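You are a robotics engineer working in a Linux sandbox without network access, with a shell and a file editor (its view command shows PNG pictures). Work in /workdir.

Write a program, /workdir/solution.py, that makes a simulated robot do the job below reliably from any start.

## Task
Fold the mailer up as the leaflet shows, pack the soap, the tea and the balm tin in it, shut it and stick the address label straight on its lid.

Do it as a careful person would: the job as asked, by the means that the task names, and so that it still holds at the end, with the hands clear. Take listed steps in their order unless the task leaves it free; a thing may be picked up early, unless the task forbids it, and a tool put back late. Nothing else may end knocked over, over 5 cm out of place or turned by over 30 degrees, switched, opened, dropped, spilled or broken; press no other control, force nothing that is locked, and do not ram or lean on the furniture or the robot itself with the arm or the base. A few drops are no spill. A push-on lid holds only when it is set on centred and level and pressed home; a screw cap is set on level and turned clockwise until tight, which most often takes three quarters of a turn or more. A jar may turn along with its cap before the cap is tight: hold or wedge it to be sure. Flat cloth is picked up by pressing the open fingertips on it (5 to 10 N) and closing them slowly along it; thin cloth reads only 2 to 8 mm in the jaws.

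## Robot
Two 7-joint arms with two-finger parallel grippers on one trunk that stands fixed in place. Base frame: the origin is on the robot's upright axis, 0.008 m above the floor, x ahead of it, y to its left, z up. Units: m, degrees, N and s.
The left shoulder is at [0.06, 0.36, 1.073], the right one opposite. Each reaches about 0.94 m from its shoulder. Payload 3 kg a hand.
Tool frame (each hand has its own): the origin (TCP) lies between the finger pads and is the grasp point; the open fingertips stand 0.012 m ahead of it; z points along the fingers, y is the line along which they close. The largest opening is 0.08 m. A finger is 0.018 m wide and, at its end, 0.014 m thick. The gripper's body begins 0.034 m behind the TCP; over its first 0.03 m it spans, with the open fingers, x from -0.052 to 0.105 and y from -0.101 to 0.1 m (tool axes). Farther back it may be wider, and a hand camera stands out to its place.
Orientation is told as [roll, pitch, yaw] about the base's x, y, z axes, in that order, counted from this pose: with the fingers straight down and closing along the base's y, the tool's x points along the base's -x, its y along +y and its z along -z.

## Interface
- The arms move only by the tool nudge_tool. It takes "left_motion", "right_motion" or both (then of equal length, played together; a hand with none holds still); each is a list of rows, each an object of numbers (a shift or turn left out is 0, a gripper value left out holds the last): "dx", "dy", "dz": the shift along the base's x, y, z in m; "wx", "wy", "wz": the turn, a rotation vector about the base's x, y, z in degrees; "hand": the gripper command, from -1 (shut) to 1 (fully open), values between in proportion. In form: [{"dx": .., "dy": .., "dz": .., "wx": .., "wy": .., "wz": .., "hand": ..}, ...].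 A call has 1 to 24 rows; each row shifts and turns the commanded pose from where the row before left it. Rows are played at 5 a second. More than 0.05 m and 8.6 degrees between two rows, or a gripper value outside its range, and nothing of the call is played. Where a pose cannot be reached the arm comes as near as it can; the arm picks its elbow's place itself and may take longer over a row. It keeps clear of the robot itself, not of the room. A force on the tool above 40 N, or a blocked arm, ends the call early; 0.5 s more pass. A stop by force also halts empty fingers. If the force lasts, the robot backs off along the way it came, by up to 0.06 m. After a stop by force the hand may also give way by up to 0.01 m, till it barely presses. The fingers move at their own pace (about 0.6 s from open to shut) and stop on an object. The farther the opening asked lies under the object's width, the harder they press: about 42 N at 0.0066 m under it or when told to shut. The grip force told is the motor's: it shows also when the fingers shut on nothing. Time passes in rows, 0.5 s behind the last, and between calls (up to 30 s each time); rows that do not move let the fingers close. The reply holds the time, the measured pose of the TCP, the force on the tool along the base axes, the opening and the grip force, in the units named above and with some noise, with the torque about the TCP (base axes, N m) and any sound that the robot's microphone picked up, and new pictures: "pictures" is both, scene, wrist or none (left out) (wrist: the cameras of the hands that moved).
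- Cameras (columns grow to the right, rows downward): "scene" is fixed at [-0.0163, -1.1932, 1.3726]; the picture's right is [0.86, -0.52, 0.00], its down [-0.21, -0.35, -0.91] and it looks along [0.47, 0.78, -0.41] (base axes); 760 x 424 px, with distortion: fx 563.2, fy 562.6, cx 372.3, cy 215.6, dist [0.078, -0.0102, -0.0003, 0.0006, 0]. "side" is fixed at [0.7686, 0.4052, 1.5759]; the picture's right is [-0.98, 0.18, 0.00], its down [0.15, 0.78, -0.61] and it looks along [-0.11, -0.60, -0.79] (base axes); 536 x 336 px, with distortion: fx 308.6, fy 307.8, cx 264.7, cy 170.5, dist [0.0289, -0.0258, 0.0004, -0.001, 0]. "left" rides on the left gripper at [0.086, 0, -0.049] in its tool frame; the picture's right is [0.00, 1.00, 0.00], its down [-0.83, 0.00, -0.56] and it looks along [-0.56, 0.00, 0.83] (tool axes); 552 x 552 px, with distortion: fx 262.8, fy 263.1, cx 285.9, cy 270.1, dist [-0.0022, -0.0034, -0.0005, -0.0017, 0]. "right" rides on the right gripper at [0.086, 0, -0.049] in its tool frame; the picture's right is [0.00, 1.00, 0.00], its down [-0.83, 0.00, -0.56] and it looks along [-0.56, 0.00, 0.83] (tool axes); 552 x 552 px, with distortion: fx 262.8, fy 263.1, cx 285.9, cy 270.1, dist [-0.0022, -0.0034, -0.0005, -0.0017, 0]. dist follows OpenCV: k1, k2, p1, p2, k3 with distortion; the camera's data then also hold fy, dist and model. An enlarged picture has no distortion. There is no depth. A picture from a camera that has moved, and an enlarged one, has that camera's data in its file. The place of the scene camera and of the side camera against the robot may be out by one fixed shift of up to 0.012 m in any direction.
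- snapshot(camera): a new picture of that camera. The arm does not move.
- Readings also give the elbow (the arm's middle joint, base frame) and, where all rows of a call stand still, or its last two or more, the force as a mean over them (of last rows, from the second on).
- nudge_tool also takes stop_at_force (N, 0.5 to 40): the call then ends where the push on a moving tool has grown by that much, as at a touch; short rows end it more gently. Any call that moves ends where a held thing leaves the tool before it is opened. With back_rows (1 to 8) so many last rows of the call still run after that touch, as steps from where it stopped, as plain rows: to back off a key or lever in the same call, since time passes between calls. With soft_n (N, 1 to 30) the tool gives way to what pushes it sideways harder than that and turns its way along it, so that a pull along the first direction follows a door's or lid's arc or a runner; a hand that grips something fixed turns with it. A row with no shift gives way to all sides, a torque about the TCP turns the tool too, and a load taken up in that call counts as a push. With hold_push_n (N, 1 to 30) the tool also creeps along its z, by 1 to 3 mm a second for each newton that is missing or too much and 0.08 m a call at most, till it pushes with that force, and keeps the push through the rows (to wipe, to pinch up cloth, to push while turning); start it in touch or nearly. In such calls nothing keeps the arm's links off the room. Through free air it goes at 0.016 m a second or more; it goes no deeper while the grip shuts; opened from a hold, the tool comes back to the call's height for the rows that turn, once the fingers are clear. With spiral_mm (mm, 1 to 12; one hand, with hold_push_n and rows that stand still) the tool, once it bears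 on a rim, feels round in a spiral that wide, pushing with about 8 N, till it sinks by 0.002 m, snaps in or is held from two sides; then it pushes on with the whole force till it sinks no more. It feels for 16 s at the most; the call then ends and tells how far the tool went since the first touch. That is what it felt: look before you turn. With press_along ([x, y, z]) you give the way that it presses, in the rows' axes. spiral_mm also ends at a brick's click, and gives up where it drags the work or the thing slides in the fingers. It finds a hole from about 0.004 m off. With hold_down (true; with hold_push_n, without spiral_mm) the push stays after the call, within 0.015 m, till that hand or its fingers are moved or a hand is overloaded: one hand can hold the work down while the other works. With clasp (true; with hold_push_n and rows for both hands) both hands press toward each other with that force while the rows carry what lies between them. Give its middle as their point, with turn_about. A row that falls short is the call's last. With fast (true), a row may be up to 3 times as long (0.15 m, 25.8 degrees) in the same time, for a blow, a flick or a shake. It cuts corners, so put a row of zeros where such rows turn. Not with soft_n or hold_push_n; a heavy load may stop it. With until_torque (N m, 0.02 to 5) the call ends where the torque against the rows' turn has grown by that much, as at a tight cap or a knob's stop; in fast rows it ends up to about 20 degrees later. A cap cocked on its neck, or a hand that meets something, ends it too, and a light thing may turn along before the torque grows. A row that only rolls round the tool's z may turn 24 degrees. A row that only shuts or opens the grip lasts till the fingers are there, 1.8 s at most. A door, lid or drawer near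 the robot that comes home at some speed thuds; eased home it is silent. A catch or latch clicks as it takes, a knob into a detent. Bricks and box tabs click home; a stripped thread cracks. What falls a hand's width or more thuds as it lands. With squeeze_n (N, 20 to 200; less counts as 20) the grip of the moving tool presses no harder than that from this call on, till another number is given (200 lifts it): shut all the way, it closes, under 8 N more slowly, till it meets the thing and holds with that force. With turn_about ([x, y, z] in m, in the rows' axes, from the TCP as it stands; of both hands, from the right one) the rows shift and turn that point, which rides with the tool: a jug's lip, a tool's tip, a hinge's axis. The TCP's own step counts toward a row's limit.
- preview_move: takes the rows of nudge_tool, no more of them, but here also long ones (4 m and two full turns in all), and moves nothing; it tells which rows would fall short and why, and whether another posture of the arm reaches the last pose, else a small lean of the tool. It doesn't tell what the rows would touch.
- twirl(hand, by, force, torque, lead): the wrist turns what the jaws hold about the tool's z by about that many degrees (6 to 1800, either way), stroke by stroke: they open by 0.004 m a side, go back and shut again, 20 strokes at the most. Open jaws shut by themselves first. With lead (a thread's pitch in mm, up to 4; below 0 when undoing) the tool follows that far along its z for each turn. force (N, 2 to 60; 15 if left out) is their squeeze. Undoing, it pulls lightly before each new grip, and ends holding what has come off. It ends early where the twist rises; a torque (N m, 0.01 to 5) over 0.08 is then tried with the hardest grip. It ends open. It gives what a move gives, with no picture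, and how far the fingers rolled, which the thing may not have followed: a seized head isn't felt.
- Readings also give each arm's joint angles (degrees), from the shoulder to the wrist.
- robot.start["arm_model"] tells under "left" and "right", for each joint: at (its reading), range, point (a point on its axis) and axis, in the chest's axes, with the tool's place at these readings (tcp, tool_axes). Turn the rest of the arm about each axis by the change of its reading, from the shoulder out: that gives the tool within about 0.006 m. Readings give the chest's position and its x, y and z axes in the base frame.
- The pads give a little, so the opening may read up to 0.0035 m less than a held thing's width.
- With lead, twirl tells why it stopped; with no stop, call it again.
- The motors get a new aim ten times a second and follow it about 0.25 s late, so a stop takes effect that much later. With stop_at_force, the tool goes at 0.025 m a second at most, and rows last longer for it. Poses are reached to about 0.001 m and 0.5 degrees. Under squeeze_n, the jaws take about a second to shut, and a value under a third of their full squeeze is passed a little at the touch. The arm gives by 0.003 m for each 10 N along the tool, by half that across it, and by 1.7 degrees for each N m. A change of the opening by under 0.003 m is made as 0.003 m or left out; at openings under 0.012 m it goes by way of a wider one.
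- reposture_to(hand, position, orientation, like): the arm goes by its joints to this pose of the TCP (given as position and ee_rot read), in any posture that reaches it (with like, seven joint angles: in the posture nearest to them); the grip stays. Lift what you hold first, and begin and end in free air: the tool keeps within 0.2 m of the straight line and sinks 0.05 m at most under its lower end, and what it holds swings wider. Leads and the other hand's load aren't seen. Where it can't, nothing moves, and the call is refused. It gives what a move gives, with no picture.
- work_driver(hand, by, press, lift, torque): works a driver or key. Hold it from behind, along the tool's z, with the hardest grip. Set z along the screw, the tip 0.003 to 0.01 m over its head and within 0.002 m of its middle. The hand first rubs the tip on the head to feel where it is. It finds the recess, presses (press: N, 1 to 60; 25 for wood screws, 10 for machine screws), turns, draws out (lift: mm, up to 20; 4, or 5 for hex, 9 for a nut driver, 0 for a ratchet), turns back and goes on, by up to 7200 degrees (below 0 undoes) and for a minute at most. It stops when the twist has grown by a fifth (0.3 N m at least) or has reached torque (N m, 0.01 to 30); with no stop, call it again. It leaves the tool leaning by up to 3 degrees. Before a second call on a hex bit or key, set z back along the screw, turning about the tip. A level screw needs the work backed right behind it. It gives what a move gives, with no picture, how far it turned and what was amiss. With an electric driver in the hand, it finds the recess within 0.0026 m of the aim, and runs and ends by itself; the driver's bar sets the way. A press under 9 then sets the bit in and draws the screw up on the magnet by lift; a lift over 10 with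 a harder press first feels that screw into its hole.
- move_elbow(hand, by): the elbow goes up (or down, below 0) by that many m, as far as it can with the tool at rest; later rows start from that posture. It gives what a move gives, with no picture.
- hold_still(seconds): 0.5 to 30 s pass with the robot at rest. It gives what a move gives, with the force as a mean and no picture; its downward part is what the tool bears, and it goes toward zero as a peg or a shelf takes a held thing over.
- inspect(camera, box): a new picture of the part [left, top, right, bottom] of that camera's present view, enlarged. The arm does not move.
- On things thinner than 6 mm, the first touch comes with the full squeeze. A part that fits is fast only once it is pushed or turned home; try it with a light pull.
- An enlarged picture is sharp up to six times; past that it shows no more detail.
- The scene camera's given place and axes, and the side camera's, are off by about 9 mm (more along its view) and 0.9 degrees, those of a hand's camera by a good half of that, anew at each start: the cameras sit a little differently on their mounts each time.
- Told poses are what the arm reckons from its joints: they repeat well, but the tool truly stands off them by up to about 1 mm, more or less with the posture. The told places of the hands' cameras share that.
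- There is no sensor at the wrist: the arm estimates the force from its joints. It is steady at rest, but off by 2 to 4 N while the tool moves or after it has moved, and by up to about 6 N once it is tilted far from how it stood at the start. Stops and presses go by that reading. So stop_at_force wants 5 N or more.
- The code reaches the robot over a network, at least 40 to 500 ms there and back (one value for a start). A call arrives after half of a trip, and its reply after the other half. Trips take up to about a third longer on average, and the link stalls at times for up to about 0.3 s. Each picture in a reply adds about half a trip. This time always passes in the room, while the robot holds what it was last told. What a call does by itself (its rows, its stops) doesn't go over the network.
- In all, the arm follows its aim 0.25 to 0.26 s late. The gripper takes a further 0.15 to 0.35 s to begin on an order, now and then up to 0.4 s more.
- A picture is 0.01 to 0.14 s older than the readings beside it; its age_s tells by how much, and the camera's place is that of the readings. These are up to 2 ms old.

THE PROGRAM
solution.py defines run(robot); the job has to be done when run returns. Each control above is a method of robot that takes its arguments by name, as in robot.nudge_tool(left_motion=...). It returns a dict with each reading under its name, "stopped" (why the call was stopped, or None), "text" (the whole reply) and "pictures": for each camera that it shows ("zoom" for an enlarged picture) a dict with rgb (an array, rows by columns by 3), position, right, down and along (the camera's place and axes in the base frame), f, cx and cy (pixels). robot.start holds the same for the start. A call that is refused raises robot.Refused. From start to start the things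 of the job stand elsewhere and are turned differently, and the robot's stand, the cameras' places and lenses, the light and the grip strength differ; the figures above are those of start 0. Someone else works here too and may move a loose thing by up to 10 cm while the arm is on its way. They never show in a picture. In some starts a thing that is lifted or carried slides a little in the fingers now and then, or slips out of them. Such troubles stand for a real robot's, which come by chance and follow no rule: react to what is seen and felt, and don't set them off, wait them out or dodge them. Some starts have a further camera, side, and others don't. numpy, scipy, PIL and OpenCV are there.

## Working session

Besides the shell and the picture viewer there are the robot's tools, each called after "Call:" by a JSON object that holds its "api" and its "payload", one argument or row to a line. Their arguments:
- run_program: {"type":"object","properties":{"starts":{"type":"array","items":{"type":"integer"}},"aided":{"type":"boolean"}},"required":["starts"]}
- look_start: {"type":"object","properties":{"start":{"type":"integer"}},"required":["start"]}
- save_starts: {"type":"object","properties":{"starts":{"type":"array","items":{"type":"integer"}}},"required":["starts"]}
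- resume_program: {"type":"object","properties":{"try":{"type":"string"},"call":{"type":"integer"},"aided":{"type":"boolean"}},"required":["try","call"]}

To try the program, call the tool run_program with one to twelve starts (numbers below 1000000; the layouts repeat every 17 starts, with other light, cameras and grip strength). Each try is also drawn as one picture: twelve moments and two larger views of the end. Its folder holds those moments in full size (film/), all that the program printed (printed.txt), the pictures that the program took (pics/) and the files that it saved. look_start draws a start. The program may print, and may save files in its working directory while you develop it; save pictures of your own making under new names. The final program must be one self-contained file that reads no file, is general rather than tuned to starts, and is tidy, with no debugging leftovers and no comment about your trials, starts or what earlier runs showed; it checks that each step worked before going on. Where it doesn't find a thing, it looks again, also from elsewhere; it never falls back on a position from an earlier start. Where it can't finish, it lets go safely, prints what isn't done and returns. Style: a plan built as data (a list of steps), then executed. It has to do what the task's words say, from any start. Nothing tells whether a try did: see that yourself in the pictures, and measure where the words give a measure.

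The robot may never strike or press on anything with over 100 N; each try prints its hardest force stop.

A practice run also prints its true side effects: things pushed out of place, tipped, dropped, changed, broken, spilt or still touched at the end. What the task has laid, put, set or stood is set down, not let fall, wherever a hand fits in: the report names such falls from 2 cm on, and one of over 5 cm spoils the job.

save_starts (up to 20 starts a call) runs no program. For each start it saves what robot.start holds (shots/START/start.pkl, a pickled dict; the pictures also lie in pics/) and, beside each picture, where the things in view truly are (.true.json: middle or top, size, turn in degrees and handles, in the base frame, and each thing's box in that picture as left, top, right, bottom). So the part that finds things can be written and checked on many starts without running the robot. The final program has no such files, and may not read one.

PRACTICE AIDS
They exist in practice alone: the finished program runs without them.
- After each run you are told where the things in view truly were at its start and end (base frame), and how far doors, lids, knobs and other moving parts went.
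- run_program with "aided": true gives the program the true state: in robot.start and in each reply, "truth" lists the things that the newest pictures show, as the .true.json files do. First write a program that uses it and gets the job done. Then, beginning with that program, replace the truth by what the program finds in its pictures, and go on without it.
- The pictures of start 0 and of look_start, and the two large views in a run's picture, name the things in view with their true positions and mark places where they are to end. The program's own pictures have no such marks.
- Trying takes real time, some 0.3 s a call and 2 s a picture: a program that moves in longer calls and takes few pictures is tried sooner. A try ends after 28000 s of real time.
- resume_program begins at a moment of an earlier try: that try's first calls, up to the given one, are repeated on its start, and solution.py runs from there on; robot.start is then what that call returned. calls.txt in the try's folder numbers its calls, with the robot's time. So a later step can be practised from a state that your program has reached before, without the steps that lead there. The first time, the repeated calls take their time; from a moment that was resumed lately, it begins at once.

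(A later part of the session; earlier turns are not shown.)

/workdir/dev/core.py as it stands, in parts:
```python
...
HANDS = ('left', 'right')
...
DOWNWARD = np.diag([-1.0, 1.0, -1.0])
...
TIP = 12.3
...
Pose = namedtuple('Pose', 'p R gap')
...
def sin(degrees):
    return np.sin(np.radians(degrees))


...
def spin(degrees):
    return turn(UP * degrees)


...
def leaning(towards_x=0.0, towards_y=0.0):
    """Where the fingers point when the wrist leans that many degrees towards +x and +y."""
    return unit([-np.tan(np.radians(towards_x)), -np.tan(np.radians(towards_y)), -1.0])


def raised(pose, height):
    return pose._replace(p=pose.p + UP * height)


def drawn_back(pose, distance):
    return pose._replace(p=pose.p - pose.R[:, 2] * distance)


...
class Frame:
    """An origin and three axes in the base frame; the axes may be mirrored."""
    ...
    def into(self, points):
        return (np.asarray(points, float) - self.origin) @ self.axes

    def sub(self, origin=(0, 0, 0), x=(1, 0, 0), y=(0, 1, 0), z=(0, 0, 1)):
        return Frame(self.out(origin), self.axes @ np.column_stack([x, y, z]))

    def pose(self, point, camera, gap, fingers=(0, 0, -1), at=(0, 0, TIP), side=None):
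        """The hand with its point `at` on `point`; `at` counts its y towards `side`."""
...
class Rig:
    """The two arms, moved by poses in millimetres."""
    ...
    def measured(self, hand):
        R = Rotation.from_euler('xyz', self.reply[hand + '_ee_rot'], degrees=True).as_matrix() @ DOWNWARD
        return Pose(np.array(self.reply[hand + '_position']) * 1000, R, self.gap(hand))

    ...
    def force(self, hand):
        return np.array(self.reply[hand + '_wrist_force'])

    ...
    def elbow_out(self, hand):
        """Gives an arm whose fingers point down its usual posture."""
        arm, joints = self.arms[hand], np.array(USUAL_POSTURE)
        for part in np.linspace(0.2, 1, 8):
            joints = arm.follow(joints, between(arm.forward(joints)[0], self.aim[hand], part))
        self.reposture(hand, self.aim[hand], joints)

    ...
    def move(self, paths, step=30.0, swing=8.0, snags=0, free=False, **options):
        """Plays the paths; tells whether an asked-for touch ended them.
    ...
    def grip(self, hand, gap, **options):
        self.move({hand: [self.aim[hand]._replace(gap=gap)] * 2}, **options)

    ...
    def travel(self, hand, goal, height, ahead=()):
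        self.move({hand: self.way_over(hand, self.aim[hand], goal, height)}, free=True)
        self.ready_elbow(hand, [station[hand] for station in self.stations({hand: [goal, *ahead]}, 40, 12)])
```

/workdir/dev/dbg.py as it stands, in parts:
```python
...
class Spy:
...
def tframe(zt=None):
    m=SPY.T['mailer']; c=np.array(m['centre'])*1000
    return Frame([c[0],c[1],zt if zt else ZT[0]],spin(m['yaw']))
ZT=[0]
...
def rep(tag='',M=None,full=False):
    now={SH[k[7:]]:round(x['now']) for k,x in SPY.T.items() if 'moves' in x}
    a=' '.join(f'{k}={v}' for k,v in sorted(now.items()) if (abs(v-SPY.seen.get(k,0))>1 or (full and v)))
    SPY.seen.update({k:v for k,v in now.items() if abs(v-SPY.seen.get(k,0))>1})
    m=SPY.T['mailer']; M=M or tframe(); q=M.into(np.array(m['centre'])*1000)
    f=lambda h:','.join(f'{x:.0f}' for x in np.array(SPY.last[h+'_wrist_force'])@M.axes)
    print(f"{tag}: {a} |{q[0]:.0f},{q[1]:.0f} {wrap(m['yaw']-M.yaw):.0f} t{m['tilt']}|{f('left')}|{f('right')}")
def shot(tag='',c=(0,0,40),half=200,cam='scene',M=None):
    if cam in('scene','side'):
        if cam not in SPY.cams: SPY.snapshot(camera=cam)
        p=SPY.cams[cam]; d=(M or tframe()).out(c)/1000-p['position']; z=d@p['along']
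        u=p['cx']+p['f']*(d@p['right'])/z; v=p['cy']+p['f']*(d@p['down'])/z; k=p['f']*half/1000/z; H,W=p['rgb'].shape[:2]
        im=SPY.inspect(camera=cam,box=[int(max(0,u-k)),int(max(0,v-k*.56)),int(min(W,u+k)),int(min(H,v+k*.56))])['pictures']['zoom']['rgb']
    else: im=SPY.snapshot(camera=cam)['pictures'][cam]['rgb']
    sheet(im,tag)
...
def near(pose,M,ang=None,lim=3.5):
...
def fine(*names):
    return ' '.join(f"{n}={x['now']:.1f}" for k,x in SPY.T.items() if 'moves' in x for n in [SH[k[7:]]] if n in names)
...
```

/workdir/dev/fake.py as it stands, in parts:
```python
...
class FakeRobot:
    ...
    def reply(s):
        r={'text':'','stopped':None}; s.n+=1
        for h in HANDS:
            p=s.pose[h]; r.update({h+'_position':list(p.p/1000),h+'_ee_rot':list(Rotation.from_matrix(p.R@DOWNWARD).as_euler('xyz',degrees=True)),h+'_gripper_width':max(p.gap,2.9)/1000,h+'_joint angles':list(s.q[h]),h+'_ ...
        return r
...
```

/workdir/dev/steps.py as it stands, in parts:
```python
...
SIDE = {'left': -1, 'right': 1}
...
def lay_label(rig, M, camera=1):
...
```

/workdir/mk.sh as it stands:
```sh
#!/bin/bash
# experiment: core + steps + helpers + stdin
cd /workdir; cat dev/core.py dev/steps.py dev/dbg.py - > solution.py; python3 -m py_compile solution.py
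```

```bash
cd /workdir && cat dev/dbg.py && cat dev/fake.py && cat /tmp/e.py
```

```text
# ---------------------------------------------------------------- development helpers
np.set_printoptions(precision=1, suppress=True, linewidth=200)
SH={'right inner wall':'RI','right wall top':'RT','right outer wall':'RO','left inner wall':'LI','left wall top':'LT','left outer wall':'LO','right front ear':'RFe','left front ear':'LFe','right back ear':'RBe','left back ear':'LBe','front wall':'F','back wall':'B','lid':'Lid','tuck flap':'Tk','left lid wing':'LW','right lid wing':'RW'}
import time,traceback; T0=time.time()
class Spy:
    def __init__(s,robot):
        s.r=robot; s.start={'arm_model':ARM15,**robot.start}; s.Refused=robot.Refused; s.T={}; s.n=0; s.shots=[]; s.seen={}; s.cams={}; s.note(robot.start); s.last=robot.start
        global SPY; SPY=s
    def note(s,r):
        new={t['name']:t for t in r.get('truth') or []}; s.T.update(new)
        for wall in('front','back'):
            for sd in('left','right'):
                e=new.get(f'mailer {sd} {wall} ear'); k=f'mailer {wall} wall'
                if e and k not in new and 'mailer' in s.T and 'axis' in e:
                    a=np.array(e['axis']); a=a*np.sign(a[2]+1e-9); y=s.T['mailer']['yaw']
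                    if a[2]>.3: s.T[k]={'moves':1,'now':np.degrees(np.arctan2(a[2],(a@(-sin(y),cos(y),0))*(1 if wall=='back' else -1)))}
        for k,v in (r.get('pictures') or {}).items(): s.cams[k]=v
    def __getattr__(s,name):
        def f(**k):
            if s.n>1200 or time.time()-T0>1200: raise SystemExit('watchdog')
            r=getattr(s.r,name)(**k); s.n+=1; s.note(r)
            if 'left_position' in r:
                s.last=r
                with open('joints.txt','a') as fh: print(s.n,name[:5],'|'.join(' '.join(f'{a:4.0f}' for a in r[h+'_joint angles']) for h in HANDS),' '.join(f'{np.linalg.norm(r[h+"_wrist_force"]):2.0f}' for h in HANDS),'/'.join(x.name for x in traceback.extract_stack()[4:-1] if x.name not in('move','run','<module>'))[-50:],file=fh)
            if name=='nudge_tool':
                ex=[l for l in r['text'].split('\n') if not l.startswith(('left_','right_','time_s','chest')) and 'joints allow' not in l and 'stops so far' not in l and not('stop_at_force' in k and 'stopped in row' in l and 'limit at 40' not in l)]
                if ex: print(f'  >>{s.n}',' | '.join(ex)[:130])
            return r
        return f
def tframe(zt=None):
    m=SPY.T['mailer']; c=np.array(m['centre'])*1000
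    return Frame([c[0],c[1],zt if zt else ZT[0]],spin(m['yaw']))
ZT=[0]
def tzt():
    m=SPY.T['mailer']; ZT[0]=(m['foot_top_z'][0]+m['centre'][2]-.0015)*500; return ZT[0]
def rep(tag='',M=None,full=False):
    now={SH[k[7:]]:round(x['now']) for k,x in SPY.T.items() if 'moves' in x}
    a=' '.join(f'{k}={v}' for k,v in sorted(now.items()) if (abs(v-SPY.seen.get(k,0))>1 or (full and v)))
    SPY.seen.update({k:v for k,v in now.items() if abs(v-SPY.seen.get(k,0))>1})
    m=SPY.T['mailer']; M=M or tframe(); q=M.into(np.array(m['centre'])*1000)
    f=lambda h:','.join(f'{x:.0f}' for x in np.array(SPY.last[h+'_wrist_force'])@M.axes)
    print(f"{tag}: {a} |{q[0]:.0f},{q[1]:.0f} {wrap(m['yaw']-M.yaw):.0f} t{m['tilt']}|{f('left')}|{f('right')}")
def shot(tag='',c=(0,0,40),half=200,cam='scene',M=None):
    if cam in('scene','side'):
        if cam not in SPY.cams: SPY.snapshot(camera=cam)
        p=SPY.cams[cam]; d=(M or tframe()).out(c)/1000-p['position']; z=d@p['along']
        u=p['cx']+p['f']*(d@p['right'])/z; v=p['cy']+p['f']*(d@p['down'])/z; k=p['f']*half/1000/z; H,W=p['rgb'].shape[:2]
        im=SPY.inspect(camera=cam,box=[int(max(0,u-k)),int(max(0,v-k*.56)),int(min(W,u+k)),int(min(H,v+k*.56))])['pictures']['zoom']['rgb']
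    else: im=SPY.snapshot(camera=cam)['pictures'][cam]['rgb']
    sheet(im,tag)
def sheet(im,tag=''):
    k=min(440/im.shape[1],250/im.shape[0]); im=cv2.resize(np.ascontiguousarray(im),None,fx=k,fy=k,interpolation=cv2.INTER_AREA)
    o=np.zeros((250,440,3),np.uint8); o[:im.shape[0],:im.shape[1]]=im[:250,:440]
    cv2.putText(o,str(tag),(3,14),0,.5,(255,255,0),1); SPY.shots.append(o)
    S=SPY.shots+[o*0]*(-len(SPY.shots)%3)
    cv2.imwrite('sheet.png',np.vstack([np.hstack(S[i:i+3]) for i in range(0,len(S),3)])[...,::-1])
PANELS={ # name: (parent, hinge point, outward direction, polygon in flat uv)
 'base':(None,None,None,[(-103.3,-52.5),(103.3,-52.5),(103.3,52.5),(-103.3,52.5)]),
 'F':('base',(0,-52.5),(0,-1),[(-100,-52.5),(100,-52.5),(100,-106.6),(-100,-106.6)]),
 'B':('base',(0,52.5),(0,1),[(-100,52.5),(100,52.5),(100,107.3),(-100,107.3)]),
 'Lid':('B',(0,107.3),(0,1),[(-92.3,107.3),(92.3,107.3),(92.3,209.1),(-92.3,209.1)]),
 'Tk':('Lid',(0,209.1),(0,1),[(-86.5,209.1),(86.5,209.1),(86.5,236),(80,251),(65,257),(-65,257),(-80,251),(-86.5,236)])}
for _n,_s in(('L',-1),('R',1)):
    _m=lambda P:[(_s*u,v) for u,v in P]
    PANELS[_n+'Fe']=('F',(_s*100,0),(_s,0),_m([(100,-55),(147.3,-59),(147.3,-89),(122,-103.5),(100,-103.5)]))
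    PANELS[_n+'Be']=('B',(_s*100,0),(_s,0),_m([(100,55),(147.3,59),(147.3,89),(122,103.5),(100,103.5)]))
    PANELS[_n+'O']=('base',(_s*103.3,0),(_s,0),_m([(103.3,-53.5),(158.3,-53.5),(158.3,53.5),(103.3,53.5)]))
    PANELS[_n+'T']=(_n+'O',(_s*158.3,0),(_s,0),_m([(158.3,-50),(165.1,-50),(165.1,50),(158.3,50)]))
    PANELS[_n+'I']=(_n+'T',(_s*165.1,0),(_s,0),_m([(165.1,-49),(216.7,-46),(216.7,46),(165.1,49)]))
    PANELS[_n+'W']=('Lid',(_s*92.3,0),(_s,0),_m([(92.3,109),(106,114),(121,128),(137,153),(137,185),(92.3,202)]))
def panel_frames(ang):
    T={'base':(np.eye(3),np.array([0,0,1.5]))}
    for n,(par,h,d,P) in PANELS.items():
        if par:
            R=turn(np.cross([*d,0],UP)*ang.get(n,0)); h=np.array([*h,0.]); R0,t0=T[par]; T[n]=(R0@R,t0+R0@(h-R@h))
    return T
def hand_cloud(gap):
    def prism(z0,z1,b0,b1,st=4):
        out=[]
        n=max(2,int(abs(z1-z0)/st)+1)
        for i,t in enumerate(np.linspace(0,1,n)):
            b=np.array(b0)*(1-t)+np.array(b1)*t
            X,Y=np.meshgrid(np.linspace(b[0],b[1],max(2,int(abs(b[1]-b[0])/st)+1)),np.linspace(b[2],b[3],max(2,int(abs(b[3]-b[2])/st)+1)))
            k=np.ones(X.shape,bool)
            if 0<i<n-1: k[1:-1,1:-1]=False
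            out.append(np.c_[X[k],Y[k],np.full(k.sum(),z0+(z1-z0)*t)])
        return np.vstack(out)
    g=gap/2; a=np.radians(np.arange(0,360,8))
    return {'f+':prism(12.3,-34,(-9,9,g,g+14),(-10.5,10.5,g,g+26),2),'f-':prism(12.3,-34,(-9,9,-g,-g-14),(-10.5,10.5,-g,-g-26),2),
      'body':np.vstack([prism(-34,-70,(-18,18,-101,101),(-30,30,-101,101),5),prism(-70,-100,(-30,30,-101,101),(-30,30,-101,95),5)]),'dark':prism(-47,-95,(-54,-32,-20,20),(-54,-32,-20,20)),'cam':prism(-48,-85,(72,108,-18,18),(72,108,-18,18)),
      'wrist':np.vstack([np.c_[45*np.cos(a),45*np.sin(a),a*0+z] for z in range(-100,-260,-8)]+[prism(-120,-160,(-30,30,-97,0),(-30,30,-97,0),6)])}
def near(pose,M,ang=None,lim=3.5):
    if ang is None: ang={SH[k[7:]]:x['now'] for k,x in SPY.T.items() if 'moves' in x}
    out=[]
    for part,C in hand_cloud(pose.gap).items():
        Q=M.into(pose.p+C@pose.R.T)
        if Q[:,2].min()<lim: out.append(f'{part}/table {Q[:,2].min():.0f}')
        for n,(R,t) in panel_frames(ang).items():
            q=(Q-t)@R; P=np.array(PANELS[n][3],float); E=np.roll(P,-1,0)-P; N=np.c_[E[:,1],-E[:,0]]; N/=np.linalg.norm(N,axis=1)[:,None]
            if ((P.mean(0)-P)*N).sum(1).max()>0: N=-N
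            d=np.maximum((q[:,:2]@N.T-(P*N).sum(1)).max(1),np.abs(q[:,2])-1.5); i=d.argmin()
            if d[i]<lim: out.append(f'{part}/{n} {d[i]:.0f}'+(f'x{(d<0).sum()}' if (d<0).sum()>3 else ''))
    return ' '.join(out)
def apart(p1,p2):
    from scipy.spatial import cKDTree
    A,B=[{k:p.p+C@p.R.T for k,C in hand_cloud(p.gap).items()} for p in(p1,p2)]
    return min((round(cKDTree(b).query(a)[0].min()),k,l) for k,a in A.items() for l,b in B.items())
def stepwise(rig,hand,poses,M,tags=None,**k):
    for i,p in enumerate(poses):
        try: rig.move({hand:p},**k)
        finally: rep(f'{tags[i] if tags is not None else i} '+near(rig.measured(hand),tframe(),lim=2),M)
def fine(*names):
    return ' '.join(f"{n}={x['now']:.1f}" for k,x in SPY.T.items() if 'moves' in x for n in [SH[k[7:]]] if n in names)
ARM15={'left': {'at': [31.57, -14.4, 9.3, 135.42, 2.72, 58.79, 39.2], 'range': [[-164.0, 164.0], [-99.0, 99.0], [-164.0, 164.0], [6.0, 174.0], [-164.0, 164.0], [-33.0, 179.0], [-209.0, 119.0]], 'point': [[0.06, 0.36, 0.0], [0.06, 0.36, 0.0], [-0.0069, 0.4011, 0.3061], [0.0533, 0.3485, 0.3263], [0.3385, 0.1109, 0.198], [0.3385, 0.1109, 0.198], [0.4067, 0.0552, 0.091]], 'axis': [[0.0, 0.0, -1.0], [0.5236, 0.852, 0.0], [0.2118, -0.1302, -0.9686], [0.6501, 0.7588, 0.0402], [-0.663, 0.5407, 0.5178], [0.6318, 0.7751, -0.0004], [-0.0001, 0.0006, 1.0]], 'slides': [False, False, False, False, False, False, False], 'tcp': [0.4067, 0.0552, -0.009], 'tool_axes': [[-1.0, -0.0003, -0.0001], [-0.0003, 1.0, -0.0006], [0.0001, -0.0006, -1.0]]}, 'right': {'at': [6.69, -23.27, 7.41, 144.5, 3.36, 58.69, 11.7], 'range': [[-164.0, 164.0], [-99.0, 99.0], [-164.0, 164.0], [6.0, 174.0], [-164.0, 164.0], [-33.0, 179.0], [-209.0, 119.0]], 'point': [[0.06, -0.36, 0.0], [0.06, -0.36, 0.0], [-0.064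, -0.3746, 0.2903], [0.0094, -0.3552, 0.3226], [0.3714, -0.2751, 0.1931], [0.3714, -0.2751, 0.1931], [0.4575, -0.2572, 0.086]], 'axis': [[0.0, 0.0, 1.0], [-0.1166, 0.9932, 0.0], [-0.3924, -0.0461, 0.9187], [-0.2332, 0.9711, -0.0509], [0.8361, 0.1735, -0.5204], [-0.2038, 0.979, -0.0009], [-0.0006, -0.0011, -1.0]], 'slides': [False, False, False, False, False, False, False], 'tcp': [0.4575, -0.2574, -0.014], 'tool_axes': [[-1.0, -0.001, 0.0006], [-0.001, 1.0, -0.0011], [-0.0006, -0.0011, -1.0]]}}
# offline stand-in robot (kinematics only): FakeRobot() for Rig; .report() lists ease / clearances per step
import sys,pickle,functools
exec(''.join(open(f'/workdir/dev/{n}.py').read() for n in('core','steps','dbg')))
from scipy.spatial import cKDTree
_cloud=functools.lru_cache(None)(hand_cloud)
def hand_cloud(gap): return _cloud(round(gap/4)*4)
@functools.lru_cache(None)
def _tree(g):
    C=np.vstack(list(_cloud(g).values())); return cKDTree(C),C[::5]
def hands_apart(a,b):
    t,_=_tree(round(a.gap/8)*8); _,C=_tree(round(b.gap/8)*8)
    return min(99,t.query((b.p+C@b.R.T-a.p)@a.R,distance_upper_bound=60)[0].min())
class FakeRobot:
    Refused=ValueError
    def __init__(s,n=15):
        s.start=pickle.load(open(f'/workdir/shots/{n}/start.pkl','rb')); s.arm={h:Arm(s.start,h) for h in HANDS}
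        s.q={h:s.arm[h].zero.copy() for h in HANDS}; s.pose={h:s.arm[h].tool._replace(gap=80) for h in HANDS}; s.log=[]; s.n=0; s.el=0
        s.start.update(s.reply())
    def reply(s):
        r={'text':'','stopped':None}; s.n+=1
        for h in HANDS:
            p=s.pose[h]; r.update({h+'_position':list(p.p/1000),h+'_ee_rot':list(Rotation.from_matrix(p.R@DOWNWARD).as_euler('xyz',degrees=True)),h+'_gripper_width':max(p.gap,2.9)/1000,h+'_joint angles':list(s.q[h]),h+'_finger_force':0,h+'_wrist_force':[0,0,0]})
        return r
    def tag(s): return '/'.join([x.name for x in traceback.extract_stack()[1:-2] if x.name not in('move','run','<module>','travel','grip','bear','ready_elbow')][-2:])
    def nudge_tool(s,**k):
        hs=[h for h in HANDS if h+'_motion' in k]; tag=s.tag()+':'+''.join(h[0] for h in hs)
        for i in range(len(k[hs[0]+'_motion'])):
            for h in hs:
                r=k[h+'_motion'][i]; p=s.pose[h]; d=np.array([r['dx'],r['dy'],r['dz']]); w=[r['wx'],r['wy'],r['wz']]
                assert np.linalg.norm(d)<=.05 and np.linalg.norm(w)<=8.6
                s.pose[h]=Pose(p.p+d*1000,turn(w)@p.R,(r['hand']+1)*40); s.q[h]=s.arm[h].follow(s.q[h],s.pose[h])
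            s.log.append((tag,dict(s.pose),dict(s.q),s.el))
        return s.reply()
    def move_elbow(s,hand,by):
        a=s.arm[hand]; z=a.elbow(s.q[hand])[1]+by*1000; s.q[hand]=min(a.postures(s.q[hand]),key=lambda q:abs(a.elbow(q)[1]-z)); s.el+=1; return s.reply()
    def reposture_to(s,hand,position,orientation,like): s.q[hand]=np.array(like); s.el+=1; s.pose[hand]=Pose(np.array(position)*1000,Rotation.from_euler('xyz',orientation,degrees=True).as_matrix()@DOWNWARD,s.pose[hand].gap); return s.reply()
    def chain(s,h,q):
        t,P,X=s.arm[h].forward(q); K=[P[0],P[3],P[4],t.p-t.R[:,2]*207,t.p-t.R[:,2]*110]
        return np.vstack([np.linspace(a,b,8) for a,b in zip(K,K[1:])])
    def report(s,every=False):
        import itertools
        for tag,g in itertools.groupby(s.log,lambda x:x[0]):
            g=list(g); q6=lim=hh=aa=999; sw=[]; miss=0
            for _,p,q,_ in g:
                for h in HANDS:
                    if h[0] in tag.split(':')[1]:
                        a=s.arm[h]; q6=min(q6,q[h][5]); m=np.min([q[h]-a.range[:,0],a.range[:,1]-q[h]],0); sw.append(a.elbow(q[h])); miss=max(miss,np.linalg.norm(a.forward(q[h])[0].p-p[h].p))
                        if m.min()<lim: lim,j=m.min(),m.argmin()+1
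                if np.linalg.norm(p['left'].p-p['right'].p)<330: hh=min(hh,hands_apart(p['left'],p['right']))
                aa=min(aa,np.linalg.norm(s.chain('left',q['left'])[:,None]-s.chain('right',q['right']),axis=2).min())
            if every or q6<20 or lim<8 or hh<15 or aa<140 or miss>2: print(f'{tag:32s} q6 {q6:3.0f} lim{j} {lim:3.0f} elbow {min(sw):3.0f}..{max(sw):3.0f} hands {hh:3.0f} arms {aa:3.0f} miss {miss:.0f}')
        print('calls',s.n,'elbow moves',s.el); s.log=[]
def rep(*a,**k): pass
def apart(a,b): return (0,)
class SPY: T={}; n=0
def run(robot):
    rig=Rig(Spy(robot)); ZT[0]=731.6
    rig.aim['right']=rig.aim['right']._replace(gap=0)
    SPY.snapshot(camera='side')
    lay_label(rig,tframe()); print(SPY.n)
```

```bash
cd /workdir && cat > /tmp/e.py <<'E'
def run(robot):
    rig=Rig(Spy(robot)); ZT[0]=731.6
    rig.aim['right']=rig.aim['right']._replace(gap=0)
    SPY.snapshot(camera='scene')
    lay_label(rig,Frame([572,-1,731.6],spin(-91))); print(SPY.n)
E
./mk.sh < /tmp/e.py
```

```text
(no output)
```

Call:
{"api": "resume_program", "payload": {
  "try": "077_start15",
  "call": 266,
  "aided": true
}}

```text
start 15: the program crashed; ended at 595 s after 25 calls; force stops 0; side effects: none; picture: runs/080_start15/film.png
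truly, at the start (base frame, m): mailer middle [0.647, -0.155, 0.733], turned -1.0 degrees; soap middle [0.563, 0.153, 0.743], turned -77.0 degrees; mailer inside top [0.648, -0.151, 0.735], turned -1.0 degrees; tea middle [0.764, 0.209, 0.743], turned -60.0 degrees; balm tin middle [0.639, -0.331, 0.742], turned 17.0 degrees; address label middle [0.814, -0.453, 0.807], turned -118.0 degrees; mailer left front ear middle [0.524, -0.232, 0.733], turned to -0.0 degrees (shut 90.0, open 0.0); mailer left inner wall middle [0.455, -0.153, 0.733], turned to -0.0 degrees (shut 90.0, open 0.0); mailer left wall top middle [0.486, -0.153, 0.733], turned to -0.0 degrees (shut 90.0, open 0.0); mailer left outer wall middle [0.516, -0.153, 0.733], turned to -0.0 degrees (shut 90.0, open 0.0); mailer left lid wing middle [0.538, 0.005, 0.733], turned to 0.0 degrees (shut 90.0, open 0.0); mailer left back ear middle [0.526, -0.075, 0.733], turned to 0.0 degrees (shut 90.0, open 0.0); mailer front wall middle [0.646, -0.235, 0.733], turned to -0.0 degrees (shut 90.0, open 0.0); mailer tuck flap middle [0.651, 0.078, 0.733], turned to -0.0 degrees (shut 90.0, open 0.0); mailer lid middle [0.65, 0.003, 0.733], turned to -0.0 degrees (shut 90.0, open 0.0); mailer back wall middle [0.649, -0.075, 0.733], turned to -0.0 degrees (shut 90.0, open 0.0)
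truly, at the end (base frame, m): mailer middle [0.572, -0.002, 0.733], turned -91.0 degrees; soap middle [0.495, 0.296, 0.743], turned -45.0 degrees; tea middle [0.772, 0.238, 0.743], turned -84.0 degrees; balm tin middle [0.639, -0.331, 0.742], turned 17.0 degrees; address label middle [0.573, -0.001, 0.788], turned -91.0 degrees; mailer lid middle [0.572, -0.002, 0.786], turned to 91.5 degrees (shut 90.0, open 0.0); mailer back wall middle [0.624, -0.002, 0.761], turned to 91.1 degrees (shut 90.0, open 0.0); mailer tuck flap middle [0.522, -0.001, 0.759], turned to 88.0 degrees (shut 90.0, open 0.0); mailer front wall middle [0.519, -0.001, 0.76], turned to 89.4 degrees (shut 90.0, open 0.0); mailer left lid wing middle [0.573, 0.089, 0.766], turned to 94.3 degrees (shut 90.0, open 0.0); mailer right lid wing middle [0.571, -0.092, 0.766], turned to 94.8 degrees (shut 90.0, open 0.0); mailer left wall top middle [0.573, 0.098, 0.789], turned to 80.6 degrees (shut 90.0, open 0.0); mailer right wall top middle [0.571, -0.102, 0.789], turned to 83.9 degrees (shut 90.0, open 0.0); mailer left inner wall middle [0.573, 0.095, 0.762], turned to 98.5 degrees (shut 90.0, open 0.0); mailer right inner wall middle [0.571, -0.098, 0.762], turned to 95.3 degrees (shut 90.0, open 0.0); mailer left outer wall middle [0.573, 0.102, 0.761], turned to 89.6 degrees (shut 90.0, open 0.0)
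truly, parts that move: mailer left front ear turns from 90 (shut) to 0 (open) degrees: -0 at the start, -0 to -0 on the way, -0 at the end; mailer left inner wall turns from 90 (shut) to 0 (open) degrees: -0 at the start, -0 to 98.5 on the way, 98.5 at the end; mailer left wall top turns from 90 (shut) to 0 (open) degrees: -0 at the start, -0 to 80.6 on the way, 80.6 at the end; mailer left outer wall turns from 90 (shut) to 0 (open) degrees: -0 at the start, -0 to 89.6 on the way, 89.6 at the end; mailer left lid wing turns from 90 (shut) to 0 (open) degrees: 0 at the start, 0 to 94.3 on the way, 94.3 at the end; mailer left back ear turns from 90 (shut) to 0 (open) degrees: 0 at the start, 0 to 0 on the way, 0 at the end; mailer front wall turns from 90 (shut) to 0 (open) degrees: -0 at the start, -0 to 89.4 on the way, 89.4 at the end; mailer tuck flap turns from 90 (shut) to 0 (open) degrees: -0 at the start, -0 to 88.1 on the way, 88 at the end
over [-1.3 13.6 46.4] 0.0 48 [15.4 77.4] [-1.1  0.1  0.1] Lid=91.4
touch [-0.3 13.6 29.4] 0.0 41 [ 0.4 57.4] [-0.4  1.5  1. ] Lid=91.4
laid [-1.1  2.6 11.4] 0.0 3 [ 0.4 22.4] [-1.2  0.5  0.6] Lid=91.4
7
pressed (16, 'dark', 'body') [-1.1  1.6 11.4] 0.0 7 [-0.6 22.4] [0.4 1.4 0.6] Lid=91.5
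13
30 [-1.1  0.6  9.4] 0.0 14 [-0.6 18.4] [-0.4  1.3 -0.1] Lid=91.5
36 [-1.  -0.4  7.4] 0.0 11 [-0.6 14.4] [ 0.   2.3 -0.5] Lid=91.5
44 [-1.  -1.4  2.4] 0.0 7 [-0.6  6.4] [0.2 1.8 0. ] Lid=91.5
out [-1.  -1.4  2.4] 0.0 7 [-0.6  5.4] [-0.1  1.5 -0.7] Lid=91.5
  >>25 left hand out of reach, approached as far as the arm can: row 3 (row 3: the arm would meet the other arm; short by 0.006 m and 0.0
Traceback (most recent call last):
  File "solution.py", line 816, in run
    lay_label(rig,Frame([572,-1,731.6],spin(-91))); print(SPY.n)
    ~~~~~~~~~^^^^^^^^^^^^^^^^^^^^^^^^^^^^^^^^^^^^^
  File "solution.py", line 695, in lay_label
    rig.move({'left': [raised(dab(v, gap), h) for gap in (4, 30) for v in (33, 16, 0, -16, -33) for h in (12, -5, -5, 12)]}, step=6)
    ~~~~~~~~^^^^^^^^^^^^^^^^^^^^^^^^^^^^^^^^^^^^^^^^^^^^^^^^^^^^^^^^^^^^^^^^^^^^^^^^^^^^^^^^^^^^^^^^^^^^^^^^^^^^^^^^^^^^^^^^^^^^^^^^
  File "solution.py", line 253, in move
    raise Trouble(f'the {hand} arm cannot reach')
<run_path>.Trouble: the left arm cannot reach
```

View /workdir/runs/080_start15/sheet.png

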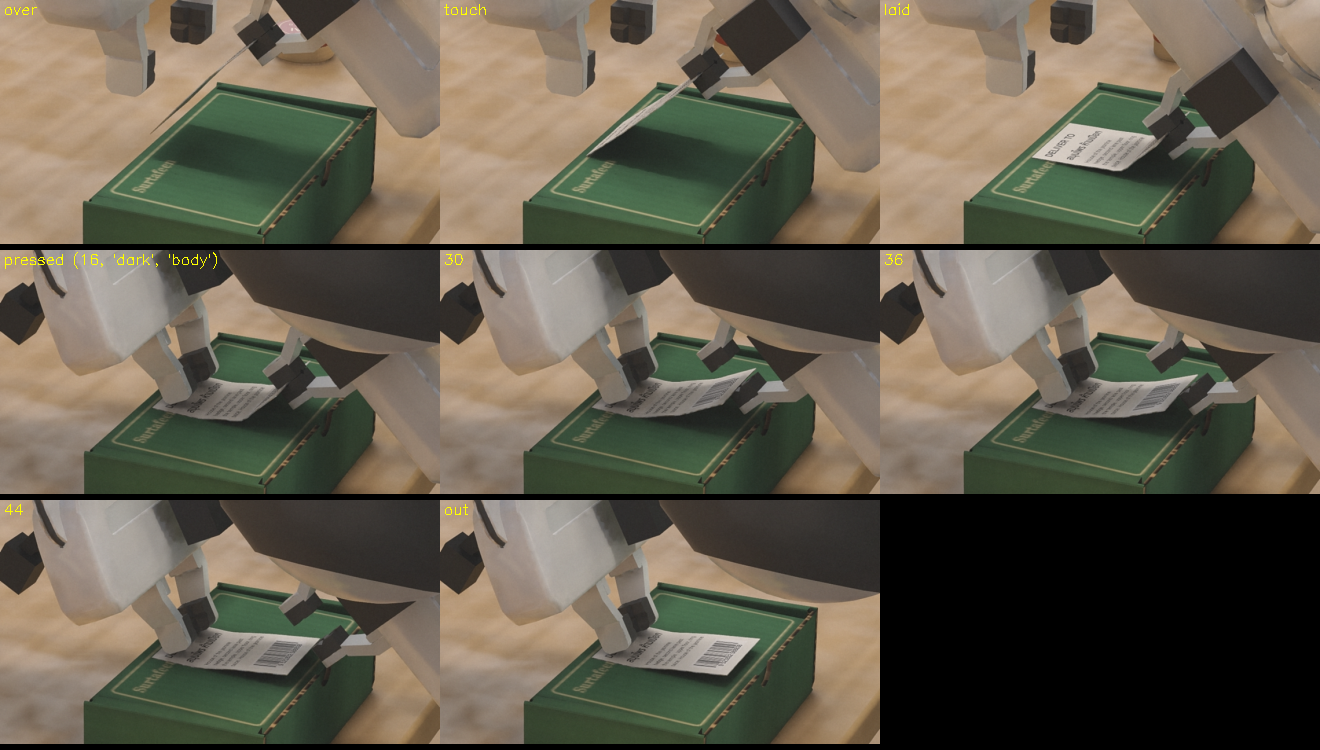

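View /workdir/runs/080_start15/film.png

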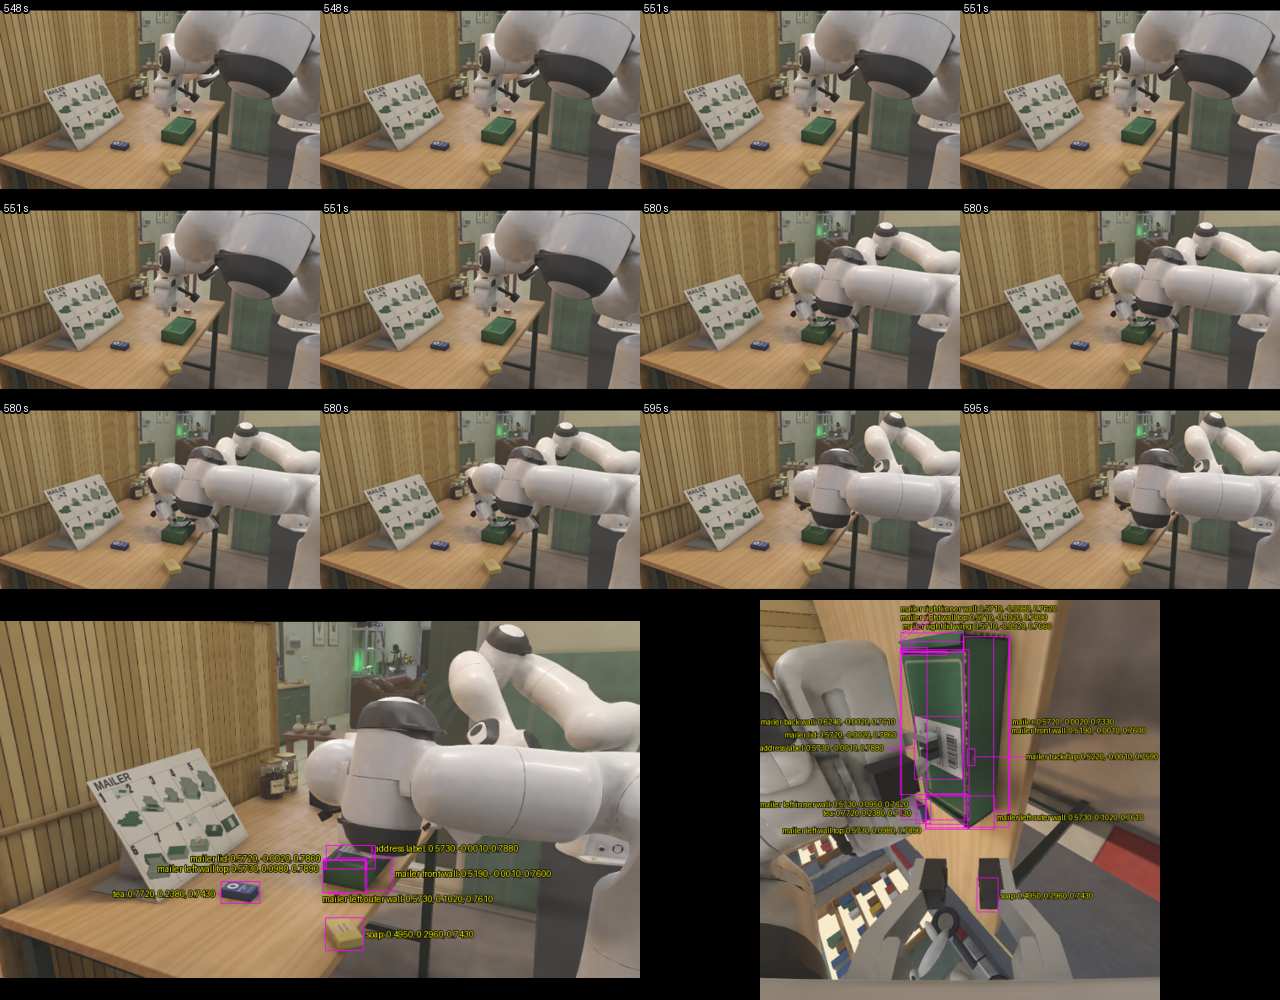

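```bash
cd /workdir && tail -30 runs/080_start15/calls.txt | cut -c1-110 && cat > /tmp/e.py <<'E'
def run(robot):
    rig=Rig(Spy(robot)); ZT[0]=731.6
    M=Frame([572,-1,731.6],spin(-91)); L = M.sub((0, 2.4, 57))
    SPY.snapshot(camera='scene')
    def st(t):
        shot(t,c=(0,0,20),half=130,M=L); x=SPY.T['address label']; print(t,L.into(np.array(x['centre'])*1000),x['yaw']-L.yaw,x['tilt'],np.array(x['foot_top_z'])*1000-L.origin[2],rig.force('left'),fine('Lid'))
    def dab(v, gap, lean=0):
        return L.pose((0, v, 0), (0, 1, 0), gap, leaning(0, lean), (9 * np.sign(lean), 0, TIP))
    rig.travel('right', Pose(np.array([500,-330,900.]),DOWNWARD,80), 900)
    rig.move({'left': raised(rig.aim['left'], 25)})
    st('before')
    for gap in (4,30):
        rig.move({'left': [raised(dab(v, gap), h) for v in (33, 16, 0, -16, -33) for h in (12, -5, -5, 12)]}, step=6)
        st(gap)
    rig.move({'left': raised(rig.aim['left'], 100)}); st('done'); shot('done',cam='left')
    print(SPY.T['address label'])
E
./mk.sh < /tmp/e.py
```

```text
262 546.4 s nudge_tool
263 546.6 s inspect
264 548.3 s nudge_tool
265 548.5 s inspect
266 550.7 s nudge_tool
267 550.8 s snapshot
268 555.8 s nudge_tool
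269 556.0 s inspect
270 558.4 s nudge_tool
271 558.5 s inspect
272 562.4 s nudge_tool
273 562.6 s inspect
274 564.3 s reposture_to
275 565.6 s reposture_to
276 571.2 s nudge_tool
277 572.7 s nudge_tool
278 575.1 s nudge_tool
279 575.4 s inspect
280 576.9 s nudge_tool
281 578.4 s nudge_tool
282 578.6 s inspect
283 580.0 s nudge_tool
284 580.1 s inspect
285 581.7 s nudge_tool
286 581.9 s inspect
287 586.3 s nudge_tool
288 586.4 s inspect
289 587.4 s nudge_tool
290 592.9 s nudge_tool
291 594.6 s nudge_tool
```

Call:
{"api": "resume_program", "payload": {
  "try": "080_start15",
  "call": 287,
  "aided": true
}}

```text
start 15: the program ran to its end; ended at 623 s after 16 calls; force stops 0; side effects: none; picture: runs/081_start15/film.png
truly, at the start (base frame, m): mailer middle [0.647, -0.155, 0.733], turned -1.0 degrees; soap middle [0.563, 0.153, 0.743], turned -77.0 degrees; mailer inside top [0.648, -0.151, 0.735], turned -1.0 degrees; tea middle [0.764, 0.209, 0.743], turned -60.0 degrees; balm tin middle [0.639, -0.331, 0.742], turned 17.0 degrees; address label middle [0.814, -0.453, 0.807], turned -118.0 degrees; mailer left front ear middle [0.524, -0.232, 0.733], turned to -0.0 degrees (shut 90.0, open 0.0); mailer left inner wall middle [0.455, -0.153, 0.733], turned to -0.0 degrees (shut 90.0, open 0.0); mailer left wall top middle [0.486, -0.153, 0.733], turned to -0.0 degrees (shut 90.0, open 0.0); mailer left outer wall middle [0.516, -0.153, 0.733], turned to -0.0 degrees (shut 90.0, open 0.0); mailer left lid wing middle [0.538, 0.005, 0.733], turned to 0.0 degrees (shut 90.0, open 0.0); mailer left back ear middle [0.526, -0.075, 0.733], turned to 0.0 degrees (shut 90.0, open 0.0); mailer front wall middle [0.646, -0.235, 0.733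], turned to -0.0 degrees (shut 90.0, open 0.0); mailer tuck flap middle [0.651, 0.078, 0.733], turned to -0.0 degrees (shut 90.0, open 0.0); mailer lid middle [0.65, 0.003, 0.733], turned to -0.0 degrees (shut 90.0, open 0.0); mailer back wall middle [0.649, -0.075, 0.733], turned to -0.0 degrees (shut 90.0, open 0.0)
truly, at the end (base frame, m): mailer middle [0.572, -0.003, 0.733], turned -91.0 degrees; soap middle [0.495, 0.296, 0.743], turned -45.0 degrees; tea middle [0.772, 0.238, 0.743], turned -84.0 degrees; balm tin middle [0.639, -0.331, 0.742], turned 17.0 degrees; address label middle [0.573, -0.002, 0.788], turned -91.0 degrees; mailer lid middle [0.573, -0.003, 0.786], turned to 91.5 degrees (shut 90.0, open 0.0); mailer front wall middle [0.519, -0.003, 0.76], turned to 89.3 degrees (shut 90.0, open 0.0); mailer tuck flap middle [0.522, -0.003, 0.759], turned to 88.0 degrees (shut 90.0, open 0.0); mailer left wall top middle [0.573, 0.097, 0.789], turned to 80.7 degrees (shut 90.0, open 0.0); mailer right wall top middle [0.571, -0.104, 0.789], turned to 83.9 degrees (shut 90.0, open 0.0); mailer back wall middle [0.624, -0.004, 0.761], turned to 91.1 degrees (shut 90.0, open 0.0); mailer left lid wing middle [0.574, 0.087, 0.766], turned to 94.3 degrees (shut 90.0, open 0.0); mailer right lid wing middle [0.572, -0.094, 0.766], turned to 94.8 degrees (shut 90.0, open 0.0); mailer left inner wall middle [0.573, 0.093, 0.762], turned to 98.5 degrees (shut 90.0, open 0.0); mailer right inner wall middle [0.571, -0.1, 0.762], turned to 95.3 degrees (shut 90.0, open 0.0); mailer left outer wall middle [0.573, 0.1, 0.761], turned to 89.6 degrees (shut 90.0, open 0.0)
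truly, parts that move: mailer left front ear turns from 90 (shut) to 0 (open) degrees: -0 at the start, -0 to -0 on the way, -0 at the end; mailer left inner wall turns from 90 (shut) to 0 (open) degrees: -0 at the start, -0 to 98.5 on the way, 98.5 at the end; mailer left wall top turns from 90 (shut) to 0 (open) degrees: -0 at the start, -0 to 80.7 on the way, 80.7 at the end; mailer left outer wall turns from 90 (shut) to 0 (open) degrees: -0 at the start, -0 to 89.6 on the way, 89.6 at the end; mailer left lid wing turns from 90 (shut) to 0 (open) degrees: 0 at the start, 0 to 94.3 on the way, 94.3 at the end; mailer left back ear turns from 90 (shut) to 0 (open) degrees: 0 at the start, 0 to 0 on the way, 0 at the end; mailer front wall turns from 90 (shut) to 0 (open) degrees: -0 at the start, -0 to 89.4 on the way, 89.3 at the end; mailer tuck flap turns from 90 (shut) to 0 (open) degrees: -0 at the start, -0 to 88.1 on the way, 88 at the end
before [-1.  -1.4 -0.6] 0.0 3 [-2.6  1.4] [ 1.1  1.  -1.5] Lid=91.5
4 [-0.  -1.4 -0.6] 0.0 3 [-3.6  1.4] [0.9 0.3 0.2] Lid=91.5
30 [ 1.  -1.4 -0.6] 0.0 3 [-3.6  1.4] [0.3 0.1 1.5] Lid=91.5
done [ 1.  -1.4 -0.6] 0.0 3 [-3.6  1.4] [ 0.1 -0.8 -1.8] Lid=91.5
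{'name': 'address label', 'centre': [0.573, -0.002, 0.788], 'size': [0.06, 0.085, 0.0], 'yaw': -91.0, 'tilt': 3, 'foot_top_z': [0.785, 0.79]}
```

View /workdir/runs/081_start15/sheet.png

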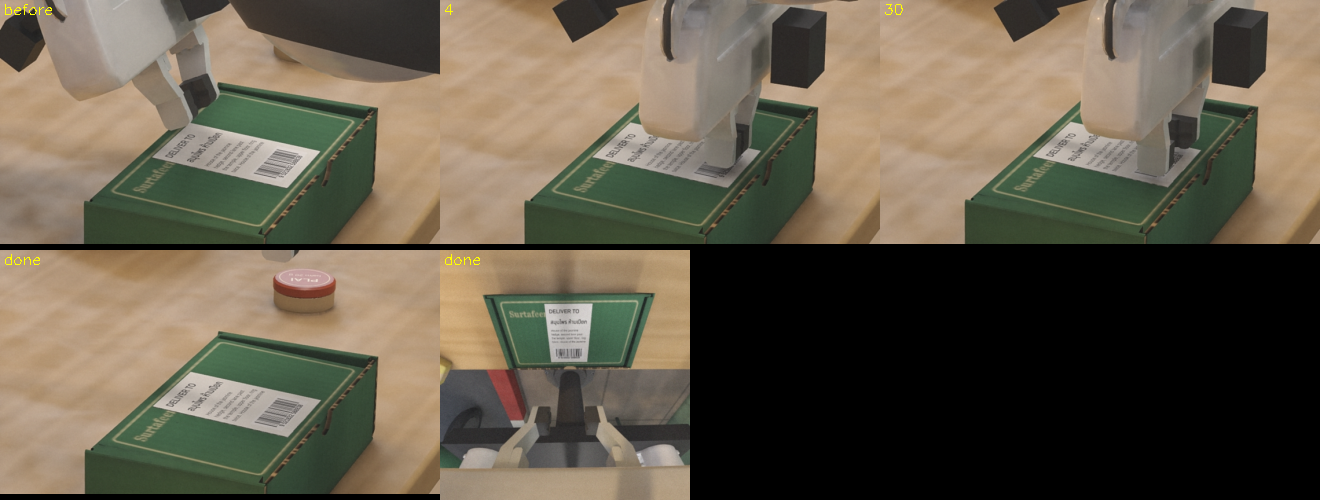

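```bash
cd /workdir
python3 - <<'E'
s=open('/workdir/dev/steps.py').read()
s=s.replace("""    rig.move({'left': raised(rig.aim['left'], 25)})
    rig.move({'left': [raised(dab""","""    rig.travel('right', Pose(np.array([500,-330,900.]),DOWNWARD,80), 900)
    rig.move({'left': raised(rig.aim['left'], 25)})
    rig.move({'left': [raised(dab""")
s+='''

def pack(rig, M, hand, T, width, u, lean):
    """T: on the thing's top, x along its length."""
    sense = -np.sign(T.axes[0, 0])
    grasp = T.pose((4 * sense * bool(lean), 0, -11), (sense, 0, 0), 80)
    place = M.pose((u, -1, 14 + width / 2 * abs(sin(lean)) if lean else 26), (0, -1, 0), 0, leaning(lean))
    rig.travel(hand, raised(grasp, 25), M.origin[2] + 100)
    rig.move({hand: grasp}, step=8)
    rig.grip(hand, 0, squeeze_n=20)
    print('gap', rig.gap(hand), rig.reply[hand + '_finger_force'])
    rig.travel(hand, raised(place, 30), M.origin[2] + 100)
    rig.move({hand: place}, step=5); rep(f'down {rig.gap(hand):.1f} ' + near(rig.measured(hand), M), M); shot('down', half=160, M=M)
    rig.grip(hand, width + 5); rep(f'open {rig.gap(hand):.1f} ' + near(rig.measured(hand), M), M)
    rig.move({hand: [drawn_back(rig.aim[hand], 15), drawn_back(rig.aim[hand], 100)]}, step=10, squeeze_n=200); rep('up', M); shot('up', cam=hand)
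'''
open('/workdir/dev/steps.py','w').write(s)
E
cat > /tmp/e.py <<'E'
def run(robot):
    rig=Rig(Spy(robot)); ZT[0]=731.6
    SPY.snapshot(camera='scene'); SPY.snapshot(camera='side')
    M=tframe(); print(M.origin,M.yaw,[rig.aim[h].p for h in HANDS])
    def top(n,a=0):
        x=SPY.T[n]; return Frame([*np.array(x['centre'][:2])*1000,ZT[0]+22],spin(x['yaw']+a if a is not None else 0))
    def park(h): rig.travel(h, Pose(np.array([500,-330*SIDE[h],900.]),DOWNWARD,80), 900)
    for h in HANDS: park(h); rig.elbow_out(h)
    pack(rig,M,'left',top('soap'),50,-50,8)
    pack(rig,M,'left',top('tea',90),42,54,-8); park('left')
    pack(rig,M,'right',top('balm tin',None),48,4,0)
    SPY.snapshot(camera='right')
    for n in('soap','tea','balm tin'): x=SPY.T[n]; print(n,M.into(np.array(x['centre'])*1000),x['yaw'],x['tilt'])
    print(SPY.n)
E
./mk.sh < /tmp/e.py
```

```text
(no output)
```

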